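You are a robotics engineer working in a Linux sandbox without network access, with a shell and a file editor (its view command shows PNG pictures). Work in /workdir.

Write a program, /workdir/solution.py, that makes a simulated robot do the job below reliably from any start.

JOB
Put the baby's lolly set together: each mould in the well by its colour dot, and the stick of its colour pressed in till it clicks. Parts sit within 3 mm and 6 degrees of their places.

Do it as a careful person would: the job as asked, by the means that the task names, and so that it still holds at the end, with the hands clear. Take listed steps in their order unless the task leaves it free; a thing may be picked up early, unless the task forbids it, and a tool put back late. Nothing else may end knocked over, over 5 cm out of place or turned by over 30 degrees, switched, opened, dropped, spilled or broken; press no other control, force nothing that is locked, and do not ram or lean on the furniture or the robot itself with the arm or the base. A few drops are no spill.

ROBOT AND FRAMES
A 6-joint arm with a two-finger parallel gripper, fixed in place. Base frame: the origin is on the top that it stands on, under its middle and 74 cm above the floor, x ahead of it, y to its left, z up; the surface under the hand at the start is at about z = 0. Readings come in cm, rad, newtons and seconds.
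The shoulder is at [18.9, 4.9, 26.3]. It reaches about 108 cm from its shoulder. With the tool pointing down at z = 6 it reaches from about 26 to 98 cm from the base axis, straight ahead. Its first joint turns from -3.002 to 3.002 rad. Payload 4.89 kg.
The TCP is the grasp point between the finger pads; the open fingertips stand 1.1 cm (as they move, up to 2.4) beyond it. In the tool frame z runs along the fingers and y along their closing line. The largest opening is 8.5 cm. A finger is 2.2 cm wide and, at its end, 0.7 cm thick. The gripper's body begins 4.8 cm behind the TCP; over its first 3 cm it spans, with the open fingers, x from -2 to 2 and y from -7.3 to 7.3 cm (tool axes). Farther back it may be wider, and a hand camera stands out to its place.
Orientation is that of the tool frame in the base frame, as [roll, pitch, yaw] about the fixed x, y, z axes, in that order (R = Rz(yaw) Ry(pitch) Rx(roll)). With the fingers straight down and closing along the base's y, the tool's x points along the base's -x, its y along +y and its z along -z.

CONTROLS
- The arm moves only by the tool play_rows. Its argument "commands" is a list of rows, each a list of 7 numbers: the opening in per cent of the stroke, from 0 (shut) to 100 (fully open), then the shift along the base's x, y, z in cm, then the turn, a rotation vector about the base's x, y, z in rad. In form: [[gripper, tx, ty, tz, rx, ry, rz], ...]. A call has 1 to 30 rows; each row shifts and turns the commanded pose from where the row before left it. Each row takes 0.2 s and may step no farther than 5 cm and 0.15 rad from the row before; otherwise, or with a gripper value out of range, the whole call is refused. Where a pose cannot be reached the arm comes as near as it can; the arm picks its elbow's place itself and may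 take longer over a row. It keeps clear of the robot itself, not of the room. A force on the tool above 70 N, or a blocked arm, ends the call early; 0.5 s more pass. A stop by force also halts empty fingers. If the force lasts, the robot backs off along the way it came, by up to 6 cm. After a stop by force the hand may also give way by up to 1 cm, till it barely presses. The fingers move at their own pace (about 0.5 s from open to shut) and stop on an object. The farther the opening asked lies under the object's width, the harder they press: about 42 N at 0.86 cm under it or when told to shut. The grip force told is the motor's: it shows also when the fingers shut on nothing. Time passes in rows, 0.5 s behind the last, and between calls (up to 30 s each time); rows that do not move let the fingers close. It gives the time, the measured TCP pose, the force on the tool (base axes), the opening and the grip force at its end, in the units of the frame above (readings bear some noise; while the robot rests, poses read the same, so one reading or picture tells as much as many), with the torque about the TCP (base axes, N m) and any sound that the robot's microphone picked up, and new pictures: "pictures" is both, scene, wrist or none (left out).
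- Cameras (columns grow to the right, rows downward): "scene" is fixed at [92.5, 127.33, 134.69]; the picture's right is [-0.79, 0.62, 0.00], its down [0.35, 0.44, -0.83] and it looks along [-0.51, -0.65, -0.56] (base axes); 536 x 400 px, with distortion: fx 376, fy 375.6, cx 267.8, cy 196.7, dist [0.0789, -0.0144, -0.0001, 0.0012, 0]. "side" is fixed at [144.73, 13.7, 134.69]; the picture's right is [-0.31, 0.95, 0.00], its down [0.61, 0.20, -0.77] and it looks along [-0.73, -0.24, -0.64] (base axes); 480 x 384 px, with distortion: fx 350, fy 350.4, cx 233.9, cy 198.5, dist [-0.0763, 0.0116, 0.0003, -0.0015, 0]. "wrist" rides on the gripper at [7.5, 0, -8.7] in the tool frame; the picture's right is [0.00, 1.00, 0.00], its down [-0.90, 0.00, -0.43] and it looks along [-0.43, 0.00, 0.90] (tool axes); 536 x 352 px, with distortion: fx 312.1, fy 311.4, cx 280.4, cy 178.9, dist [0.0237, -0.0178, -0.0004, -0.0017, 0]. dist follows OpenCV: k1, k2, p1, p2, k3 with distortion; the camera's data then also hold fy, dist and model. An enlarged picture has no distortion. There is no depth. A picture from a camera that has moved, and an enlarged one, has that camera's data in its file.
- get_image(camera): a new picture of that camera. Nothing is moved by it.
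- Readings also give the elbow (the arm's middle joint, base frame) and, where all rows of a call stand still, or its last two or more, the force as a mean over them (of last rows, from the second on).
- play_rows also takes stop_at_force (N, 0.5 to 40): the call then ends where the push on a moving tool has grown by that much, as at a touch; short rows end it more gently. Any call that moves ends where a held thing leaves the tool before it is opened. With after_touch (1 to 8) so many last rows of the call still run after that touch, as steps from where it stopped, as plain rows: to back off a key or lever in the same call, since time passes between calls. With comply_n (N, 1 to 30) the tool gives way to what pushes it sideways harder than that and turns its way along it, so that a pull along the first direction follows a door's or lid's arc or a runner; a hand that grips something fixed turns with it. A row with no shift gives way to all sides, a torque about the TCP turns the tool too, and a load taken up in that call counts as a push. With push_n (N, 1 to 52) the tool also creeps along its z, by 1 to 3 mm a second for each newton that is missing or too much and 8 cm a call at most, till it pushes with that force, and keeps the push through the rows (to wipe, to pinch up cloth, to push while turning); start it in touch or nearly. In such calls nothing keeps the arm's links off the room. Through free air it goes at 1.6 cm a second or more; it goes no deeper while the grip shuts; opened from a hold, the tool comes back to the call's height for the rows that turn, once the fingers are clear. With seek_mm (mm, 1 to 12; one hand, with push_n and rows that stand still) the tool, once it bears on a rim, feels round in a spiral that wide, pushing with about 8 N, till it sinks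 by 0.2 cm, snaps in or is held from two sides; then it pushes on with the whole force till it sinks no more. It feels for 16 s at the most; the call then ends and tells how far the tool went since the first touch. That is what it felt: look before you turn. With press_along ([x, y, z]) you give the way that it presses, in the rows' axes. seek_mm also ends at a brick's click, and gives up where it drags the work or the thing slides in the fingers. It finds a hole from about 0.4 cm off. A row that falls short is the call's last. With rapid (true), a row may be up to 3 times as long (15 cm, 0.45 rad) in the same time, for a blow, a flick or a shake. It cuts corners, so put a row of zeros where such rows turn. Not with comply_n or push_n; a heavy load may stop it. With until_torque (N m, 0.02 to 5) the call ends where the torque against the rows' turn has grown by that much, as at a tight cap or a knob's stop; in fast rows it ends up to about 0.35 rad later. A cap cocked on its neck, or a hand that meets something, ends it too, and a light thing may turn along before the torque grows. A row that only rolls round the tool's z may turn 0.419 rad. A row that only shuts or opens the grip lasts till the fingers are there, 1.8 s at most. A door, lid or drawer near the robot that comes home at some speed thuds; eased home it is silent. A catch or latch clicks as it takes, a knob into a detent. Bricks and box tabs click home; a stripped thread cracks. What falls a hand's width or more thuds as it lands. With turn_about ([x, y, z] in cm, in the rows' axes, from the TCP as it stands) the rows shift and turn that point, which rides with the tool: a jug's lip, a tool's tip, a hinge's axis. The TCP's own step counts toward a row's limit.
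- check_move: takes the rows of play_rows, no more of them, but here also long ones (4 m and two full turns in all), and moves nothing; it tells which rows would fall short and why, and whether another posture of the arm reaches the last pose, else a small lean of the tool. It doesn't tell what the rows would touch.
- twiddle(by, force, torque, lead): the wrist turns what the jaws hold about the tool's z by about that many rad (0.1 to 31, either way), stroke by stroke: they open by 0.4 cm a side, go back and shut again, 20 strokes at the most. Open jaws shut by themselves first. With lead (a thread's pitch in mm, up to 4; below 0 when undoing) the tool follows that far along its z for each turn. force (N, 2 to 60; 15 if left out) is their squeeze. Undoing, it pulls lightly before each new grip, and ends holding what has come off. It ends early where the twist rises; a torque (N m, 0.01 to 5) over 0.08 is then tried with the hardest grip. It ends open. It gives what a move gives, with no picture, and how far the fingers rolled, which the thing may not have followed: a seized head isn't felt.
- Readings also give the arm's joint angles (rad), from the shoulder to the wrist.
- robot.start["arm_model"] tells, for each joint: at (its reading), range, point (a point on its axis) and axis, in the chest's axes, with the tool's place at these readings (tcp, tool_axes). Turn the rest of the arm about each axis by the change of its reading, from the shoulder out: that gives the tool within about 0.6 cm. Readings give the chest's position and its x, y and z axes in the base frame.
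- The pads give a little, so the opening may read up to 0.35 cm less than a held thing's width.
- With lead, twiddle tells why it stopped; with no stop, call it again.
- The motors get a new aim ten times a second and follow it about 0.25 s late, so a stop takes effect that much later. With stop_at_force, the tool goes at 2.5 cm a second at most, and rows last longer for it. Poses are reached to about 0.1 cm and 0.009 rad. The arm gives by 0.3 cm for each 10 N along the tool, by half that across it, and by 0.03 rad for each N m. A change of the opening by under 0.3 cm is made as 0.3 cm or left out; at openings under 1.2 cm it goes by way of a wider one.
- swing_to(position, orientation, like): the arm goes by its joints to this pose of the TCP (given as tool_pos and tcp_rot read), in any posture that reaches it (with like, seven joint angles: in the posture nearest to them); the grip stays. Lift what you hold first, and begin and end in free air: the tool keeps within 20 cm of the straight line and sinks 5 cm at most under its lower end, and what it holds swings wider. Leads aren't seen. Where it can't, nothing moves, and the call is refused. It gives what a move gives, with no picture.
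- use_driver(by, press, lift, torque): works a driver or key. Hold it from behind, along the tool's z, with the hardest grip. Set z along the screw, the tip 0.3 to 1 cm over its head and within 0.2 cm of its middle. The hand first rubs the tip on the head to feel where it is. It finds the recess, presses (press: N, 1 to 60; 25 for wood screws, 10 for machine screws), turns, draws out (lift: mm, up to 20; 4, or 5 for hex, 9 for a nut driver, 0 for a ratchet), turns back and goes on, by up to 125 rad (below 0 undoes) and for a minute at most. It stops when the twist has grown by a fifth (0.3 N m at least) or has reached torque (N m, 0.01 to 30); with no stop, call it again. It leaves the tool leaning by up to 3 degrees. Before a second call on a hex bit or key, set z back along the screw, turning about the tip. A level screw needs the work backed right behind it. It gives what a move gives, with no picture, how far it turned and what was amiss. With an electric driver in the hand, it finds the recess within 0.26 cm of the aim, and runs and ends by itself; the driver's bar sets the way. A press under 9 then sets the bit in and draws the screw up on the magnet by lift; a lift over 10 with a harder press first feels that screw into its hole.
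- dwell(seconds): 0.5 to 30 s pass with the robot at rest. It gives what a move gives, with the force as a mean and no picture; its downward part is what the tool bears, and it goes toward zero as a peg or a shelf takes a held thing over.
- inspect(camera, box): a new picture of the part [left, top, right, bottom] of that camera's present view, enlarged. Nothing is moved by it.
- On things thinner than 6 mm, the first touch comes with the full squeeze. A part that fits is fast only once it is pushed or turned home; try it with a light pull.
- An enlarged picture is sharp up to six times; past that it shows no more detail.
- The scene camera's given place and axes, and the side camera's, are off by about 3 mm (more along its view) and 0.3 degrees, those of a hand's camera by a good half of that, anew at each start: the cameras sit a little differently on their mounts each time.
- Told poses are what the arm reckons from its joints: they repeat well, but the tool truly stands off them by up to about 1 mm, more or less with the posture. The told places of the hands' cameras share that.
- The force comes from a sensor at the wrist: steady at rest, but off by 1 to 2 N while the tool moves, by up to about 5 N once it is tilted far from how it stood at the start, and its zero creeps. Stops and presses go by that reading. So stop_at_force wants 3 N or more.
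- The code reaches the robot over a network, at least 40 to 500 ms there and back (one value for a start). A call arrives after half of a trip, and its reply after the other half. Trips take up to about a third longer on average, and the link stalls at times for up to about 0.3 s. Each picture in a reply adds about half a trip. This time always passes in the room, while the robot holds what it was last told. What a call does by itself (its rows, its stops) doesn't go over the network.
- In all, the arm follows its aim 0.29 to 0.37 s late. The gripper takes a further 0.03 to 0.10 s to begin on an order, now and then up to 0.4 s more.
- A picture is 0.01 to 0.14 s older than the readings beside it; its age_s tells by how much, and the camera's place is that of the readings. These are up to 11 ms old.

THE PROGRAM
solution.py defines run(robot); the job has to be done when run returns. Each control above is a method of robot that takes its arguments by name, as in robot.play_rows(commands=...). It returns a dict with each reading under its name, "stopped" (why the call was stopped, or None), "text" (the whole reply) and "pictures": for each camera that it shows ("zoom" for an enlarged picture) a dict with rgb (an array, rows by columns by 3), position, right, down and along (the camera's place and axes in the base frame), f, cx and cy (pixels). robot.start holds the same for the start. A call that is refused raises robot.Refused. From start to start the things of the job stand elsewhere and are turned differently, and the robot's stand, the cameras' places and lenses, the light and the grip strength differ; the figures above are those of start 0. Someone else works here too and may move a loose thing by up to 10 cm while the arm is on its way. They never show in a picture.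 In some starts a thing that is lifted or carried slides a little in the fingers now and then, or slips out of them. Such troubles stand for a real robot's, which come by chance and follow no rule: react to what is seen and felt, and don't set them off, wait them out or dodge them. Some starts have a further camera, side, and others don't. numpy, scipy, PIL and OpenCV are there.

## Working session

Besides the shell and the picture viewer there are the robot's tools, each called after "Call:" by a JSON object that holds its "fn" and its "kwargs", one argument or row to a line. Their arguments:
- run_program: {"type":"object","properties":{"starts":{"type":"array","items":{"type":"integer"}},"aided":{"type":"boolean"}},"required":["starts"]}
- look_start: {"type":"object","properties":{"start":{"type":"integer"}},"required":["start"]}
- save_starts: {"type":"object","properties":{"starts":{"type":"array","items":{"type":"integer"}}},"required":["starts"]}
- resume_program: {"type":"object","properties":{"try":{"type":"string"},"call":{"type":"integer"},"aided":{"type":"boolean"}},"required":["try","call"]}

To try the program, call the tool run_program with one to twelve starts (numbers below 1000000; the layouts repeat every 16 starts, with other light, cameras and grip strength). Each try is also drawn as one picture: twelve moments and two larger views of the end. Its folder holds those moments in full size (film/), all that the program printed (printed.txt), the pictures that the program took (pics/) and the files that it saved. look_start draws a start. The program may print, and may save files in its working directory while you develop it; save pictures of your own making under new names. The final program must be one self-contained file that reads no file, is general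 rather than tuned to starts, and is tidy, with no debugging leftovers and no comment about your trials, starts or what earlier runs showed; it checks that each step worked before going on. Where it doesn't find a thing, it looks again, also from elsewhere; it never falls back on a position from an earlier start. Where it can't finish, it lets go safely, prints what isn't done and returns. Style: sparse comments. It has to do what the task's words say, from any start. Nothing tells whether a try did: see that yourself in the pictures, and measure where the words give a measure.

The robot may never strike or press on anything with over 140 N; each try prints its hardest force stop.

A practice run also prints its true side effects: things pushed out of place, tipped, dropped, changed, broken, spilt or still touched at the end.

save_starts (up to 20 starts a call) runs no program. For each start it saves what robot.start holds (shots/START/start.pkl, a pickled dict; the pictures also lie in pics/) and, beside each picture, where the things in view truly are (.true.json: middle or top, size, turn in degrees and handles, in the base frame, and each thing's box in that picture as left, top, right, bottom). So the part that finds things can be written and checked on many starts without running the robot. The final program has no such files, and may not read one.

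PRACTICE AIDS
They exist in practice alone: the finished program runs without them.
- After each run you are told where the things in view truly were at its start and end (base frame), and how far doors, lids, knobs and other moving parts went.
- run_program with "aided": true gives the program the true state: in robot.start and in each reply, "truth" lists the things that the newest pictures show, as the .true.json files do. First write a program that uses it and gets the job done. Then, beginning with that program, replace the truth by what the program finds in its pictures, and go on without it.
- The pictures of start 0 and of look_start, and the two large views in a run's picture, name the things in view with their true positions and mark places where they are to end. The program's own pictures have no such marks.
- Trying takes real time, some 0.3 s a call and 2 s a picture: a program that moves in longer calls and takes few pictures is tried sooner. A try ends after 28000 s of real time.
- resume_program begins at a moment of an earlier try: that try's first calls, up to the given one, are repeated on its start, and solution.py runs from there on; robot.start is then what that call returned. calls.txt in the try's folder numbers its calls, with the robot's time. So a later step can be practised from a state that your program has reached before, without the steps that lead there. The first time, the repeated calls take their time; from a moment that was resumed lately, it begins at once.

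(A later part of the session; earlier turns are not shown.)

View /tmp/a.png

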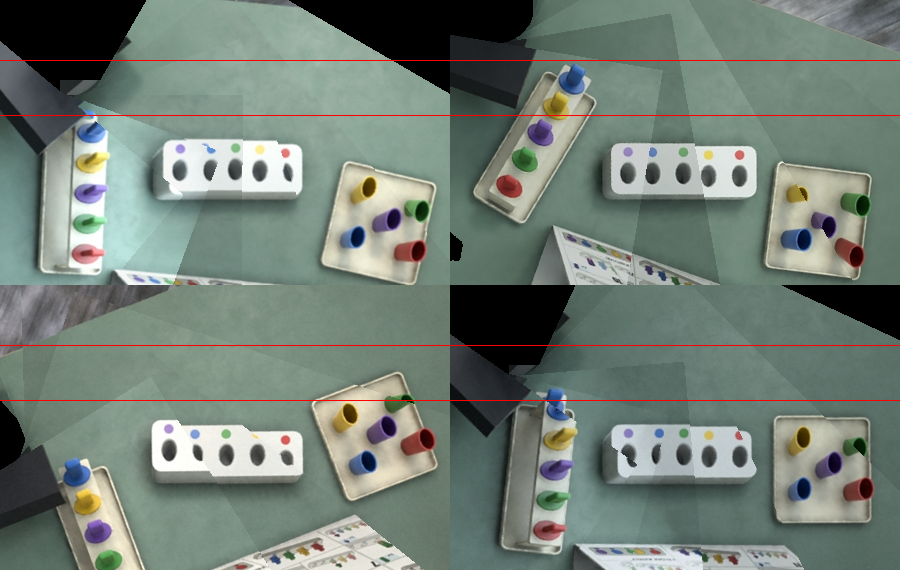

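```bash
cd /workdir; ls; ls src dev; wc -l src/*; cat dev/build.sh
```

```text
dev
old
pics
runs
shots
solution.py
src
start0
dev:
build.sh
colstat.py
e1.py
e10.py
e11.py
e12.py
e2.py
e3.py
e4.py
e5.py
e6.py
e7.py
e8.py
e9.py
ev.py
geo.py
held.py
lib0.py
lib1.py
mont.py
off.py
p_survey.py
seg.py
shapefit.py
t1.py
t2.py
t3.py
t4.py
t5.py
t6.py
t7.py

src:
a_vision.py
b_arm.py
c_find.py
d_job.py
z_dev.py
  440 src/a_vision.py
  162 src/b_arm.py
  133 src/c_find.py
  492 src/d_job.py
   99 src/z_dev.py
 1326 total
#!/bin/bash
cd /workdir; if [ "$1" = final ]; then cat src/[a-y]_*.py > solution.py; else cat src/[a-z]_*.py | sed "s/%FAULTS%/${1:-0}/" > solution.py; fi; (cd /tmp; python3 -c "import sys; sys.dont_write_bytecode=True; sys.path.insert(0,'/workdir'); import solution"); wc -l solution.py
```

```bash
cd /workdir; cat src/a_vision.py
```

```text
"""Put the lolly set together: each mould into the well at its dot, then its stick till it clicks.

Lengths are in cm. A part's pose is a 4 x 4 matrix; its origin lies in the plane where stick and
mould meet, with z towards the handle and y along the oval's long axis.
"""
import itertools
from collections import namedtuple

import cv2
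import numpy as np
from scipy.ndimage import gaussian_filter1d, map_coordinates
from scipy.optimize import least_squares
from scipy.spatial import ConvexHull
from scipy.spatial.transform import Rotation

UP = np.array([0.0, 0.0, 1.0])
CAMERA = np.array([7.5, 0.0, -8.7])
CAMERA_TILT = 0.444
STROKE = 8.5
PAD = 1.15

STAND_TOP = 3.6
PITCH = 5.8
DOT_OFFSET = 3.9
DOT_RADIUS = 0.85
SEAT = 7.0
MOULD_HEIGHT = 6.2
BLADE = 4.6
HANDLE_TOP = 3.57
CAP = 0.38
TRAY_FLOOR = 0.4
RACK_TOP = 5.6
LEAFLET_LENGTH, LEAFLET_DEPTH, LEAFLET_HEIGHT = 42.0, 19.3, 26.5

# hue, its tolerance, saturation that is surely the colour, saturation that may be
COLOURS = {'red': (0, 17, 0.36, 0.22), 'yellow': (48, 14, 0.46, 0.42), 'green': (114, 30, 0.29, 0.22),
           'blue': (217, 18, 0.38, 0.2), 'purple': (278, 38, 0.24, 0.1)}
# Edges are sought in these channels, which make less of light and shade than of colour.
TONE = np.array([[0.22, 0.22, 0.22], [0.71, -0.71, 0], [0.41, 0.41, -0.82]])


class Trouble(Exception):
    pass


def wrap(angle):
    return (angle + np.pi) % (2 * np.pi) - np.pi


def turn(axis, angle):
    return Rotation.from_euler(axis, angle).as_matrix()


def pose(place, axes=None):
    out = np.eye(4)
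    out[:3, 3] = place
    if axes is not None:
        out[:3, :3] = axes
    return out


def carry(frame, points):
    return np.asarray(points, float) @ frame[:3, :3].T + frame[:3, 3]


def difference(start, end):
    """Shift and rotation vector that lead from one pose to another."""
    return np.r_[end[:3, 3] - start[:3, 3], Rotation.from_matrix(end[:3, :3] @ start[:3, :3].T).as_rotvec()]


def heading(vector):
    return float(np.arctan2(vector[1], vector[0]))


def tilt(frame):
    return float(np.arccos(np.clip(frame[2, 2], -1, 1)))


def oval(a, b, z, n=36):
    t = np.arange(n) * 2 * np.pi / n
    return np.c_[a * np.cos(t), b * np.sin(t), np.full(n, z)]


def block(xs, ys, zs):
    return np.array(list(itertools.product(xs, ys, zs)), float)


def handle_shape(a=0.58, b=1.29, r=0.46):
    ball = block(*[(0, 0.45, 1)] * 3)
    ball = ball[ball.max(1) == 1]
    ball *= r / np.linalg.norm(ball, axis=1)[:, None]
    corner = np.vstack([ball + [a - r, b - r, HANDLE_TOP - r], ball[ball[:, 2] == 0] + [a - r, b - r, CAP]])
    return np.vstack([corner * sign for sign in block((-1, 1), (-1, 1), (1,))])


def mould_shape(depth):
    share = depth / MOULD_HEIGHT
    return [np.vstack([oval(1.37, 2.02, 0), oval(1.37 - 0.21 * share, 2.02 - 0.29 * share, -depth)])]


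# A shape is a list of convex pieces.
MOULD = mould_shape(MOULD_HEIGHT)
MOULD_TOP = mould_shape(SEAT - STAND_TOP)
STICK_TOP = [np.vstack([oval(1.78, 2.43, 0), oval(1.78, 2.43, CAP)]), handle_shape()]
STICK = STICK_TOP + [np.vstack([oval(1.03, 1.71, 0), oval(1.03, 1.71, -0.57)]),
                     np.vstack([oval(0.155, 0.6, 0, 12), oval(0.155, 0.6, -4.2, 12), oval(0.1, 0.33, -BLADE, 12)])]
LOLLY = STICK_TOP + MOULD_TOP
MOUTH = oval(1.17, 1.82, 0)
DOT = [oval(DOT_RADIUS, DOT_RADIUS, 0)]
WELL = [oval(1.55, 2.2, STAND_TOP - SEAT)]
TABLE = [block((-300, 300), (-300, 300), (-50, 0))]
STAND = [block((-14.75, 14.75), (-7.85, 1.65), (-STAND_TOP, 0))]
RACK = [block((-3.6, 3.6), (-2.8, 2.8), (-RACK_TOP, 0))]
LEAFLET = [np.vstack([block((-1, 1), (-1, 1), (0,)), block((-1, 1), (0,), (2,))])
           * [LEAFLET_LENGTH, LEAFLET_DEPTH, LEAFLET_HEIGHT] / 2]


def fingertip(width):
    """How far the fingertips stand beyond the TCP."""
    return float(np.sqrt(5.715 ** 2 - (width / 2 - 0.6) ** 2) - 3.315)


def finger_shape(width):
    y, z = width / 2, fingertip(width)
    pad = np.vstack([block((-1.1, 1.1), (y, y + 0.75), (z,)), block((-1.1, 1.1), (y, y + 1.5), (z - 3.8,))])
    link = np.vstack([block((-1.4, 1.4), (y + 0.5, y + 1.9), (z - 3.2,)),
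                      block((-1.95, 1.95), (y + 0.25, y + 3.6), (z - 4.8, z - 6.5))])
    knuckle = np.vstack([block((-1.95, 1.95), (y + 1, y + 3.6), (z - 4.8, z - 6.5)), block((-2, 2), (5.4 + y / 4,), (-5.2, -7))])
    return [piece * [1, side, 1] for piece in (pad, link, knuckle) for side in (-1, 1)]


def colour_maps(rgb):
    """For each colour: 2 where it surely is, 1 where it may be and joins on to that, else 0."""
    image = cv2.GaussianBlur(rgb.astype(np.float32), (0, 0), 0.8) / 255
    hue, sat, val = cv2.split(cv2.cvtColor(image, cv2.COLOR_RGB2HSV))
    maps = {}
    for name, (middle, spread, sure, maybe) in COLOURS.items():
        fits = (np.abs((hue - middle + 180) % 360 - 180) < spread) & (sat * val > 0.035)
        strength = sat
        if name == 'green':
            strength = 1 - image[..., 2] / (image[..., 1] + 1e-3)
        if name == 'yellow':
            strength = sat + np.clip(val - 0.8, 0, 0.16)
        core = fits & (strength > sure) & (sat * val > 0.08)
        _, regions = cv2.connectedComponents((fits & (strength > maybe)).astype(np.uint8))
        seeds = np.bincount(regions[core], minlength=regions.max() + 1)
        seeds[0] = 0
        maps[name] = (seeds >= 6)[regions] * (1 + core.astype(np.uint8))
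    return maps


def sample(image, pixels, order=1):
    at = [pixels[..., 1], pixels[..., 0]]
    if image.ndim == 2:
        return map_coordinates(image, at, float, order, 'nearest')
    return np.stack([map_coordinates(image[..., k], at, float, order, 'nearest') for k in range(3)], -1)


def grow(mask, pixels):
    return cv2.dilate(mask, cv2.getStructuringElement(cv2.MORPH_ELLIPSE, (2 * pixels + 1,) * 2))


class View:
    """A wrist picture as a pinhole view; mount is the correction of the camera's told place."""

    def __init__(self, picture, tool, width, mount):
        self.f = float(picture['f'])
        self.centre = np.array([picture['cx'], picture['cy']], float)
        self.rgb = np.ascontiguousarray(picture['rgb'])
        if picture.get('dist') is not None:
            ideal = np.array([[self.f, 0, self.centre[0]], [0, self.f, self.centre[1]], [0, 0, 1]])
            real = ideal.copy()
            real[1, 1] = picture.get('fy', self.f)
            maps = cv2.initUndistortRectifyMap(real, np.array(picture['dist'], float), None, ideal,
                                               self.rgb.shape[1::-1], cv2.CV_32FC1)
            self.rgb = cv2.remap(self.rgb, *maps, cv2.INTER_CUBIC, borderMode=cv2.BORDER_REPLICATE)
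        self.told = pose(picture['position'], np.array([picture[k] for k in ('right', 'down', 'along')]).T)
        self.tool = tool
        self.remount(mount)
        self.fingers = grow(self.draw(finger_shape(width), tool), round(self.f / 150))
        self.maps = colour_maps(self.rgb)
        self.tone = np.float32(self.rgb @ TONE.T)

    def remount(self, mount):
        frame = self.told @ pose(mount[:3], Rotation.from_rotvec(mount[3:]).as_matrix())
        self.axes, self.place = frame[:3, :3], frame[:3, 3]

    def project(self, points):
        local = (np.asarray(points, float) - self.place) @ self.axes
        return self.centre + self.f * local[..., :2] / np.maximum(local[..., 2:], 0.5)

    def ray(self, pixels):
        flat = (np.asarray(pixels, float) - self.centre) / self.f
        return np.concatenate([flat, np.ones_like(flat[..., :1])], -1) @ self.axes.T

    def on_level(self, pixels, z):
        ray = self.ray(pixels)
        return self.place + ray * (z - self.place[2]) / np.minimum(ray[..., 2:], -0.05)

    def lookup(self, image, pixels, outside):
        u, v = np.round(pixels).astype(int).T
        inside = (u >= 2) & (v >= 2) & (u < image.shape[1] - 2) & (v < image.shape[0] - 2)
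        return np.where(inside, image[v * inside, u * inside], outside)

    def shows(self, point):
        return not self.lookup(self.fingers, self.project([point]), 1)[0]

    def draw(self, shape, frame):
        mask = np.zeros(self.rgb.shape[:2], np.uint8)
        for piece in shape:
            corners = np.clip(self.project(carry(frame, piece)), -4000, 4000)
            cv2.fillConvexPoly(mask, cv2.convexHull(np.int32(corners * 8)), 1, shift=3)
        return mask

    def blobs(self, colour):
        contours, _ = cv2.findContours(self.maps[colour], cv2.RETR_EXTERNAL, cv2.CHAIN_APPROX_NONE)
        return [contour[:, 0] for contour in contours if cv2.contourArea(contour) > 20]

    def step_at(self, pixels, normals):
        """Where exactly, along the normals, the colour steps near these pixels; and by how much."""
        profile = sample(self.tone, pixels[:, None] + normals[:, None] * np.arange(-3, 3.1, 0.5)[:, None])
        outer = profile[:, -2:].mean(1)
        step = profile[:, :2].mean(1) - outer
        size = np.linalg.norm(step, axis=1) + 1e-6
        share = np.clip(np.einsum('ijk,ik->ij', profile - outer[:, None], step) / size[:, None] ** 2, 0, 1)
        return share.sum(1) * 0.5 - 3.25, size

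    def outline(self, shape, frame):
        """Points of a shape that lie on its outline in the picture, and the outward normals there."""
        hulls = []
        for piece in shape:
            flat = self.project(carry(frame, piece))
            ring = cv2.convexHull(flat.astype(np.float32), returnPoints=False)[:, 0]
            sides = flat[np.roll(ring, -1)] - flat[ring]
            lengths = np.linalg.norm(sides, axis=1) + 1e-9
            normals = sides[:, ::-1] * [1, -1] / lengths[:, None]
            hulls.append((piece[ring], lengths, normals, (normals * flat[ring]).sum(1)))
        spacing = max(2.0, max(lengths.sum() for _, lengths, _, _ in hulls) / 70)
        found = []
        for corners, lengths, normals, _ in hulls:
            run = np.r_[0, np.cumsum(lengths)]
            at = np.interp(np.arange(0, run[-1] - 0.01, spacing), run, np.arange(len(run)))
            k, share = at.astype(int), at[:, None] % 1
            found.append(np.c_[corners[k] * (1 - share) + np.roll(corners, -1, 0)[k] * share, normals[k]])
        points, normals = np.hsplit(np.vstack(found), [3])
        outside = self.project(carry(frame, points)) + 2 * normals
        free = np.all([(outside @ n.T - offsets).max(1) > 1.5 for _, _, n, offsets in hulls], 0)
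        return points[free], normals[free]


# Points of a part, the normals of its outline there, the pixels where they show and their weights
Marks = namedtuple('Marks', 'points normals pixels weights')
Fit = namedtuple('Fit', 'pose score')

# How far edges are sought, round by round
NEAR = (0.5, 0.35, 0.25, 0.15, 0.15)
FAR = (1.6, 1.2, 0.9, 0.6, 0.35, 0.25, 0.15, 0.15)
# How freely a part shifts and turns in a fit
ON_LEVEL = [3, 3, 0.15, 0.002, 0.002, 2]
SEATED = [3, 3, 0.02, 0.002, 0.002, 2]
LOOSE = [3, 3, 1, 0.3, 0.3, 1]
IN_HAND = [0.7, 0.1, 0.7, 0.015, 0.3, 0.015]


class Sighting:
    """What a view shows of one colour, leaving out the fingers, other colours and the known things."""

    def __init__(self, view, colour, known=()):
        self.view, self.map = view, view.maps[colour]
        self.cover = view.fingers | self.in_front(colour)
        for thing in known:
            self.cover |= grow(view.draw(*thing), round(view.f / 150))

    def in_front(self, colour):
        return np.any([levels > 1 for name, levels in self.view.maps.items() if name != colour], 0)

    def scale(self, frame):
        return self.view.f / np.linalg.norm(frame[:3, 3] - self.view.place)

    def trace(self, points, normals, frame, reach):
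        """Look along the normals for the step from the part's colour to something else."""
        view, pixels = self.view, self.view.project(carry(frame, points))
        free = (view.lookup(self.cover, pixels + 3 * normals, 1) | view.lookup(self.cover, pixels - 2 * normals, 1)) == 0
        points, normals, pixels = points[free], normals[free], pixels[free]
        stride = max(0.5, reach / 16)
        count, gap = int(reach / stride) + 1, int(np.ceil(2 / stride))
        offsets = np.arange(-count - gap, count + gap + 1) * stride
        across = pixels[:, None] + normals[:, None] * offsets[:, None]
        colour, level, hidden = sample(view.tone, across), sample(self.map, across), sample(self.cover, across, 0)
        inner, outer, offsets = slice(0, -2 * gap), slice(2 * gap, None), offsets[gap:-gap]
        slope = np.linalg.norm(gaussian_filter1d(colour, max(0.7, 1 / stride), axis=1, order=1), axis=2)[:, gap:-gap]
        merit = (np.sqrt(slope) * np.interp(level[:, inner], [0, 1, 2], [0.4, 0.8, 1]) * (1 - hidden[:, inner])
                 * np.interp(level[:, outer], [0, 1, 2], [1, 0.7, 0.15]) * (1 - 0.3 * (offsets / reach) ** 2))
        pixels = pixels + normals * offsets[merit.argmax(1), None]
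        rest, size = view.step_at(pixels, normals)
        good = ((size > 10) & (sample(self.map, pixels + 3 * normals) < 1.9)
                & (view.lookup(self.cover, pixels + 3 * normals, 1) == 0))
        return Marks(points, normals, pixels + normals * rest[:, None], good * min(1, 30 / (len(good) + 1)))

    def mouth(self, frame):
        """The near side of a mould's mouth, where its dark inside meets the rim."""
        view, eye = self.view, carry(np.linalg.inv(frame), self.view.place)
        facing = MOUTH / (MOUTH.max(0) ** 2 + 1e-9)
        near = facing @ eye > 0.5 * np.linalg.norm(facing, axis=1) * np.linalg.norm(eye[:2])
        rim = MOUTH[near]
        outward = rim / np.linalg.norm(rim, axis=1)[:, None]
        pixels = view.project(carry(frame, rim[:, None] + outward[:, None] * np.arange(-0.6, 0.6, 0.02)[:, None]))
        solid = cv2.erode(np.uint8((self.map > 0) & (view.fingers == 0)), np.ones((5, 5), np.uint8))
        rise = gaussian_filter1d(sample(view.rgb, pixels).max(2), 2, axis=1, order=1) * sample(solid, pixels, 0)
        ring = view.project(carry(frame, MOUTH))
        tangents = (np.roll(ring, 1, 0) - np.roll(ring, -1, 0))[near]
        normals = tangents[:, ::-1] * [1, -1] / np.linalg.norm(tangents, axis=1)[:, None]
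        clear = eye[2] > 0.3 * np.linalg.norm(eye) and self.scale(frame) > 12
        return Marks(rim, normals, pixels[np.arange(len(rim)), rise.argmax(1)], (rise.max(1) > 1.5) * float(clear))

    def tip(self, frame, reach):
        """The end of a stick's blade, which tells most about its slant."""
        ends = self.view.project(carry(frame, [[0, 0, 0], [0, 0, -BLADE]]))
        way = (ends[1] - ends[0]) / np.linalg.norm(ends[1] - ends[0])
        point = STICK[-1][np.argmax(self.view.project(carry(frame, STICK[-1])) @ way)]
        marks = self.trace(point[None], way[None], frame, reach)
        clear = (self.view.project(carry(frame, STICK_TOP[0])) @ way).max() < ends[1] @ way - 6
        return marks._replace(weights=marks.weights * 8 * clear)

    def marks(self, shape, frame, reach):
        pixels = max(2.5, reach * self.scale(frame))
        found = [self.trace(*self.view.outline(shape, frame), frame, pixels)]
        if shape is STICK:
            found.append(self.tip(frame, 2 * pixels))
        if (shape is MOULD or shape is MOULD_TOP) and reach < 0.4:
            found.append(self.mouth(frame))
        return Marks(*map(np.concatenate, zip(*found)))

    def errors(self, marks, frame):
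        """How far the marks lie beyond the outline, in pixels, and the slopes of that with the pose."""
        view, solid = self.view, carry(frame, marks.points)
        local = (solid - view.place) @ view.axes
        depth = np.maximum(local[:, 2:], 0.5)
        slope = np.c_[marks.normals, -(marks.normals * local[:, :2] / depth).sum(1)] @ view.axes.T * view.f / depth
        return ((marks.pixels - view.project(solid)) * marks.normals).sum(1), np.c_[slope, np.cross(solid - frame[:3, 3], slope)]

    def agreement(self, shape, frame):
        """The share of the outline that shows as an edge, less if the colour does not fill it."""
        scale = self.scale(frame)
        marks = self.trace(*self.view.outline(shape, frame), frame, max(3, 0.3 * scale))
        inside = self.map[(self.view.draw(shape, frame) > 0) & (self.cover == 0)]
        if len(marks.points) < 10 or len(inside) < 20:
            return None
        near = np.abs(self.errors(marks, frame)[0]) < max(1.3, 0.1 * scale)
        return float(np.mean(near & (marks.weights > 0)) * min(1, 2 * np.mean(inside > 0)))


class HeldSighting(Sighting):
    def in_front(self, colour):
        return 0

    def agreement(self, shape, frame):
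        """Only the edges across the way that a held part can slide count; sheen often hides the others."""
        marks = self.marks(shape, frame, 0.3)
        if len(marks.points) < 10:
            return None
        near = np.abs(self.errors(marks, frame)[0]) < 0.1 * self.scale(frame)
        return float(np.average(near & (marks.weights > 0), weights=0.05 + marks.normals[:, 1] ** 2))


def fit(sightings, shape, start, slack, reaches, axes=np.eye(3)):
    """The pose whose outlines match best; slack is its give from start, in shift and turn about the axes."""
    basis = np.kron(np.eye(2), axes)
    stiffness = np.diag(1 / np.asarray(slack, float) ** 2)
    frame = start
    for reach in reaches:
        traced = [(s, s.marks(shape, frame, reach), s.scale(frame)) for s in sightings]
        for narrow in (0.6, 0.4, 0.25):
            normal, pull = stiffness.copy(), -stiffness @ basis.T @ difference(start, frame)
            for s, marks, scale in traced:
                error, slope = s.errors(marks, frame)
                slope = slope @ basis
                weight = marks.weights / max(0.5, 0.04 * scale) ** 2 / (1 + (error / max(1.5, 2 * narrow * reach * scale)) ** 2) ** 2
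                normal += slope.T @ (slope * weight[:, None])
                pull += slope.T @ (weight * error)
            step = np.linalg.solve(normal + np.diag([1, 1, 1, 20, 20, 20]), pull)
            step = basis @ step / max(1, np.linalg.norm(step[:3]) / reach, np.linalg.norm(step[3:]) / 0.2)
            frame = pose(frame[:3, 3] + step[:3], Rotation.from_rotvec(step[3:]).as_matrix() @ frame[:3, :3])
    scores = [score for score in (s.agreement(shape, frame) for s in sightings) if score is not None]
    return Fit(frame, float(np.mean(scores)) if scores else 0.0)


def measure(views, colour, shape, start, slack, known=()):
    """Fit a part close to where it is thought to be and, if that is not convincing, farther afield."""
    sightings = [Sighting(view, colour, known) for view in views]
    near = fit(sightings, shape, start, slack, NEAR)
    if near.score > 0.9:
        return near
    far = fit(sightings, shape, start, slack, FAR)
    return far if far.score > near.score + 0.03 else near


def refit(views, colour, shape, start, known):
    """Fit a resting part: on its level or, if that is clearly worse, free to rise and tilt."""
    level = measure(views, colour, shape, start, SEATED if shape is MOULD_TOP or shape is LOLLY else ON_LEVEL, known)
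    if level.score > 0.82:
        return level
    loose = measure(views, colour, shape, start, LOOSE, known)
    return loose if loose.score > level.score + 0.1 else level


def measure_held(view, colour, shape, before, known):
    """Fit a part that may have slid or swung between the pads."""
    sightings, pivot = [HeldSighting(view, colour, known)], view.tool @ pose([0, 0, PAD])
    best = fit(sightings, shape, before, IN_HAND, NEAR, view.tool[:3, :3])
    for along, angle, reaches in itertools.product((0, 0.8), (0, 0.3, -0.3), (FAR, NEAR)):
        if best.score > (0.92 if shape is STICK else 0.8):
            break
        start = pivot @ pose([0, 0, along], turn('y', angle)) @ np.linalg.inv(pivot) @ before
        result = fit(sightings, shape, start, IN_HAND, reaches, view.tool[:3, :3])
        best = result if result.score > best.score + 0.07 else best
    return best


def dots_in(view):
    """Round spots of a dot's size at the level of the stand's top."""
    spots = []
    for colour in COLOURS:
        cover = Sighting(view, colour).cover
        for blob in view.blobs(colour):
            line = gaussian_filter1d(blob.astype(float), 1.5, axis=0, mode='wrap')
            along = np.roll(line, -2, 0) - np.roll(line, 2, 0)
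            normals = along[:, ::-1] * [-1, 1] / (np.linalg.norm(along, axis=1)[:, None] + 1e-9)
            line += 0.25 * normals
            rest, size = view.step_at(line, normals)
            edge = (line + normals * rest[:, None])[(size > 14) & (view.lookup(cover, line + 3 * normals, 1) == 0)]
            if len(edge) < 12:
                continue
            rim = view.on_level(edge, STAND_TOP)[:, :2]
            mean = rim.mean(0)
            x, y, c = np.linalg.lstsq(np.c_[2 * (rim - mean), np.ones(len(rim))], ((rim - mean) ** 2).sum(1), None)[0]
            radii = np.linalg.norm(rim - mean - [x, y], axis=1)
            if abs(radii.mean() - DOT_RADIUS) < 0.13 and radii.std() < 0.05 and np.hypot(x, y) < 0.35:
                spots.append((colour, np.r_[mean + [x, y], STAND_TOP]))
    return spots
```

```bash
cd /workdir; cat src/b_arm.py src/c_find.py
```

```text
FIRST_AXIS = np.array([6.0, 0.0])
WRIST = 24.2
WRIST_OFFSET = 13.4
FLIP = np.diag([1.0, -1.0, -1.0])


def attitude(bearing, lean):
    """Tool axes with the camera towards a bearing and the wrist leaning that way."""
    return turn('z', bearing) @ turn('y', lean) @ FLIP


def shifted(frame, by):
    return pose(by) @ frame


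def backed(tool, by):
    return tool @ pose([0, 0, -by])


def wrist_of(tool):
    return backed(tool, WRIST)[:2, 3] - FIRST_AXIS


def drawn_in(tool, by):
    return shifted(tool, np.r_[-by * wrist_of(tool) / np.linalg.norm(wrist_of(tool)), 0])


def winding(tool):
    """The first joint's angle, and the camera's bearing from it; the last joint's stops lie about 0 and 2 pi."""
    wrist = wrist_of(tool)
    first = heading(wrist) - np.arcsin(min(1, WRIST_OFFSET / np.linalg.norm(wrist)))
    return first, (heading(tool[:3, 1]) + np.pi / 2 - first) % (2 * np.pi)


def sampled(curve, step, swing):
    """Poses along a curve, without its start, no farther apart than step and swing."""
    count = 1
    for _ in range(12):
        poses = [curve(share) for share in np.linspace(0, 1, count + 1)]
        gaps = np.array([difference(a, b) for a, b in zip(poses, poses[1:])])
        excess = max(np.linalg.norm(gaps[:, :3], axis=1).max() / step, np.linalg.norm(gaps[:, 3:], axis=1).max() / swing)
        middle = np.abs(difference(poses[0], curve(0.5))[3:]).sum() if count == 1 else 0
        if excess <= 1 and middle < 1:
            return poses[1:]
        count = max(count + 1, int(np.ceil(count * excess)))
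    raise Trouble('no smooth way')


def line(start, end, step=4.0, swing=0.13):
    gap = difference(start, end)
    return sampled(lambda share: pose(start[:3, 3] + share * gap[:3],
                                      Rotation.from_rotvec(share * gap[3:]).as_matrix() @ start[:3, :3]), step, swing)


def sweep(start, end, step=4.0, swing=0.13):
    """Like line, but turning the way that the last joint allows, with the wrist kept off the robot's body."""
    first, last = sum(winding(start)), sum(winding(end))
    upright = turn('z', -first) @ start[:3, :3]
    lean = Rotation.from_matrix(turn('z', -last) @ end[:3, :3] @ upright.T).as_rotvec()
    radii = [min(36, np.linalg.norm(wrist_of(tool))) for tool in (start, end)]

    def curve(share):
        tool = pose(start[:3, 3] + share * (end[:3, 3] - start[:3, 3]),
                    turn('z', first + share * (last - first)) @ Rotation.from_rotvec(share * lean).as_matrix() @ upright)
        wrist = wrist_of(tool)
        least = np.interp(share, [0, 0.3, 0.7, 1], [radii[0], 36, 36, radii[1]])
        return shifted(tool, np.r_[wrist * max(0, least / np.linalg.norm(wrist) - 1), 0])

    return sampled(curve, step, swing)


def hand_shape(width):
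    y, z = width / 2, fingertip(width)
    link = np.vstack([block((-1.4, 1.4), (y, y + 2), (z - 3.6,)), block((-2, 2), (y, 6.4 + y / 4), (-6.2, -8.5))])
    camera = np.vstack([block((6.3, 10), (-1.5, 1.5), (-11.8, -8.1)), block((3.5,), (-1, 1), (-14, -11))])
    return finger_shape(width)[:2] + [link, link * [1, -1, 1], camera, block((-2, 2), (-4, 4), (-7.8, -4.8)),
                                      np.vstack([oval(4, 4, -7.8, 12), oval(4.3, 4.3, -19, 12)]),
                                      np.vstack([oval(6, 6, -19, 12), oval(6, 6, -31, 12)])]


def solids(shape, frame=np.eye(4)):
    return [(points, ConvexHull(points).equations) for points in (carry(frame, piece) for piece in shape)]


def beyond(points, faces):
    return (points @ faces[:, :3].T + faces[:, 3]).min(0).max()


def clearance(shape, frames, obstacles, enough=4.0):
    """The least gap between a shape, in any of these poses, and the obstacles."""
    pieces, whole = solids(shape), np.vstack(shape)
    least = enough
    for frame in frames:
        placed, inverse = carry(frame, whole), np.linalg.inv(frame)
        for points, faces in obstacles:
            if beyond(placed, faces) < least:
                local = carry(inverse, points)
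                least = min(least, *(max(beyond(local, own), beyond(carry(frame, piece), faces)) for piece, own in pieces))
    return least


class Arm:
    def __init__(self, robot):
        self.robot = robot
        self.state = robot.start
        self.aim = self.tool
        self.opening = min(STROKE, self.width)
        self.heard = ''

    @property
    def tool(self):
        return pose(self.state['tool_pos'], Rotation.from_euler('xyz', self.state['tcp_rot']).as_matrix())

    @property
    def width(self):
        return float(self.state['grip_width'])

    @property
    def force(self):
        return np.array(self.state['contact_force'], float)

    def rows(self, poses):
        poses = [pose(frame[:3, 3].round(2), frame[:3, :3]) for frame in [self.aim] + poses]
        return [[100 * self.opening / STROKE, *difference(a, b).tolist()] for a, b in zip(poses, poses[1:])]

    def reaches(self, poses):
        try:
            return 'every row is in reach' in self.robot.check_move(commands=self.rows(poses))['text']
        except self.robot.Refused:
            return False

    def follow(self, poses, **options):
        """Play a path; false if the arm was stopped or fell short on the way."""
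        for k in range(0, len(poses), 30):
            self.state = self.robot.play_rows(commands=self.rows(poses[k:k + 30]), **options)
            self.heard += self.state['text'].partition('heard:')[2].partition('\n')[0]
            self.aim = poses[k:k + 30][-1]
            lag = np.linalg.norm(difference(self.aim, self.tool)[:3])
            if self.state['stopped'] or lag > 0.45 + 0.04 * np.linalg.norm(self.force):
                self.aim = self.tool
                return False
        return True

    def slide(self, goal, step=4.0, **options):
        return self.follow(line(self.aim, goal, step), **options)

    def grip(self, opening):
        self.opening = float(opening)
        self.follow([self.aim] * 3)

    def clasp(self, width, squeeze):
        """Shut on a thing of this width, and tighten while the hold is weak."""
        self.grip(width - squeeze)
        while self.state['grasp_force'] < 12 and self.width > width - 0.25 and self.opening > width - 0.8:
            self.grip(self.opening - 0.31)

    def settle(self):
        """In free air, draw the reckoned aim towards where the tool stands."""
        gap = difference(self.aim, self.tool) * 0.3
        self.aim = pose(self.aim[:3, 3] + gap[:3], Rotation.from_rotvec(gap[3:]).as_matrix() @ self.aim[:3, :3])


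def row_frame(spots, slots):
    """The stand's frame through its dots: origin at the middle one, x along the row."""
    steps = PITCH * np.array([slots[colour] for colour, _ in spots], float)
    points = np.array([point for _, point in spots])
    axes = turn('z', heading((steps - steps.mean()) @ points))
    frame = pose(points.mean(0) - steps.mean() * axes[:, 0], axes)
    return frame, np.linalg.norm(points - carry(frame, np.outer(steps, [1, 0, 0])), axis=1).max()


def well_contrast(views, frame):
    """How much darker it is where a stand in this frame has its wells than between them."""
    points = carry(frame, [[k * PITCH / 2, -DOT_OFFSET, 0] for k in range(-4, 5)])
    steps = []
    for view in views:
        light = view.lookup(np.where(view.fingers, np.nan, view.rgb.min(2)), view.project(points), np.nan)
        steps.extend(np.diff(light) * [1, -1, 1, -1, 1, -1, 1, -1])
    return np.nansum(steps)


def find_stand(views):
    """The stand's frame, with y from the wells to the dots, and each colour's place along the row."""
    spots = [spot for view in views for spot in dots_in(view)]
    for (one, p), (other, q) in itertools.combinations(spots, 2):
        if one == other or abs(np.linalg.norm(q - p) - PITCH) > 0.4:
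            continue
        slots, row = {}, []
        for colour, point in spots:
            k = round((point - p) @ (q - p) / np.sum((q - p) ** 2))
            if abs(k) <= 4 and np.linalg.norm(point - p - k * (q - p)) < 0.5 + 0.3 * abs(k):
                slots[colour] = k
                row.append((colour, point))
        middle = min(slots.values()) + 2
        if sorted(k - middle for k in slots.values()) == [-2, -1, 0, 1, 2]:
            ways = [{colour: sign * (k - middle) for colour, k in slots.items()} for sign in (1, -1)]
            slots = max(ways, key=lambda way: well_contrast(views, row_frame(row, way)[0]))
            frame, error = row_frame(row, slots)
            if error < 0.8:
                return frame, slots
    return None


def stand_dots(view, stand, slots, within):
    return [(colour, point) for colour, point in dots_in(view)
            if np.linalg.norm(point - carry(stand, [slots[colour] * PITCH, 0, 0])) < within]


def calibrate(views, stand, slots):
    """The camera's true seat on the hand, from the dots as several views show them; also what error is left."""
    seen = [(view, np.array([slots[colour] for colour, _ in spots]), view.project([point for _, point in spots]))
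            for view in views for spots in [stand_dots(view, stand, slots, 1.0)] if spots]

    def errors(x):
        along = PITCH * np.array([np.cos(x[8]), np.sin(x[8])])
        gaps = []
        for view, steps, pixels in seen:
            view.remount(x[:6])
            gaps.append((view.on_level(pixels, STAND_TOP)[:, :2] - x[6:8] - np.outer(steps, along)).ravel())
        return np.r_[x[:3] / 0.2, x[3:6] / 0.003, np.concatenate(gaps) / 0.05]

    result = least_squares(errors, np.r_[np.zeros(6), stand[:2, 3], heading(stand[:, 0])], loss='soft_l1')
    return result.x[:6], 0.05 * np.abs(errors(result.x)[6:]).mean()


def find_leaflet(views):
    """The pose in which the leaflet's two faces lie on paper-white in all views."""
    grid = np.stack(np.meshgrid(np.arange(-20, 130.0), np.arange(-110, 110.0), indexing='ij'), -1)
    heights = np.linspace(1.5, LEAFLET_HEIGHT - 1, 7)
    votes = np.zeros((len(heights), *grid.shape[:2]))
    for view in views:
        light = cv2.morphologyEx(view.rgb.min(2), cv2.MORPH_CLOSE, np.ones((13, 13), np.uint8))
        pale = light > 1.35 * np.percentile(light[view.fingers == 0], 35)
        vote = np.where(view.fingers, 0, np.where(pale, 1, -3))
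        for layer, z in zip(votes, heights):
            points = np.c_[grid.reshape(-1, 2), np.full(layer.size, z)]
            layer += view.lookup(vote, view.project(points), 0).reshape(layer.shape)
    best = Fit(None, 0)
    for yaw in np.radians(np.arange(0, 180, 3)):
        total = 0
        for layer, z in zip(votes, heights):
            half = LEAFLET_DEPTH / 2 * (1 - z / LEAFLET_HEIGHT)
            outline = block(np.linspace(-0.48, 0.48, 21) * LEAFLET_LENGTH, (-half, half), (0,)) @ turn('z', yaw).T
            kernel = np.zeros((51, 51))
            np.add.at(kernel, tuple(np.round(outline[:, :2]).astype(int).T + 25), 1)
            total = total + cv2.filter2D(layer, -1, kernel, borderType=cv2.BORDER_CONSTANT)
        if total.max() > best.score:
            best = Fit(pose(np.r_[grid.reshape(-1, 2)[total.argmax()], 0], turn('z', yaw)), total.max())
    return best


Rest = namedtuple('Rest', 'shape pose bulk')
Find = namedtuple('Find', 'shape pose score')

# How a part may rest, and where the middle of what shows of it then is, in its own frame.
RESTS = {'mould': [Rest(MOULD, pose([0, 0, MOULD_HEIGHT + TRAY_FLOOR / 2]), [0, 0, -3]),
                   Rest(MOULD, pose([0, 0, MOULD_HEIGHT + STAND_TOP]), [0, 0, -3]),
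                   Rest(MOULD, pose([0, 0, 1.45], turn('y', 1.54)), [0, 0, -3]),
                   Rest(MOULD, pose([0, 0, 1.37 + STAND_TOP], turn('y', 1.54)), [0, 0, -3]),
                   Rest(MOULD, pose([0, 0, 2.1], turn('x', 1.52)), [0, 0, -3])],
         'stick': [Rest(STICK_TOP, pose([0, 0, RACK_TOP]), [0, 0, 1]),
                   Rest(STICK, pose([0, 0, 1.75], turn('y', 1.9)), [0, 0, 0.3]),
                   Rest(STICK, pose([0, 0, 1.75 + STAND_TOP], turn('y', 1.9)), [0, 0, 0.3]),
                   Rest(STICK, pose([0, 0, 1.75], turn('y', 1.22)), [0, 0, 0.3])]}


def find_parts(views, colour, rests, known=()):
    """Places where the views agree on a part of this colour, the likeliest first."""
    finds = []
    for rest in rests:
        level = carry(rest.pose, rest.bulk)[2]
        tried = []
        for view, blob in ((view, blob) for view in views for blob in view.blobs(colour)):
            spot = view.on_level(blob.mean(0), level)
            size = cv2.contourArea(blob) * (((spot - view.place) @ view.axes[:, 2]) / view.f) ** 2
            if not 4 < size < 50 or any(np.linalg.norm(spot - other) < 1.2 for other in tried):
                continue
            showing = [v for v in views if v.shows(spot)]
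            hits = [v.lookup(grow(v.maps[colour], round(v.f / np.linalg.norm(spot - v.place))), v.project([spot]), 0)[0] > 0
                    for v in showing]
            if not showing or np.mean(hits) < 0.6:
                continue
            tried.append(spot)
            fits = []
            for yaw in np.radians(range(0, 180, 60) if tilt(rest.pose) < 0.1 else range(0, 360, 40)):
                start = pose([0, 0, 0], turn('z', yaw)) @ rest.pose
                start = shifted(start, spot - carry(start, rest.bulk))
                fits.append(measure(showing, colour, rest.shape, start, ON_LEVEL, known))
            best = max(fits, key=lambda result: result.score)
            if len(rests) > 1 and best.score > 0.25:
                best = refit(showing, colour, rest.shape, best.pose, known)
            finds.append(Find(rest.shape, best.pose, best.score))
    return sorted(finds, key=lambda find: -find.score)
```

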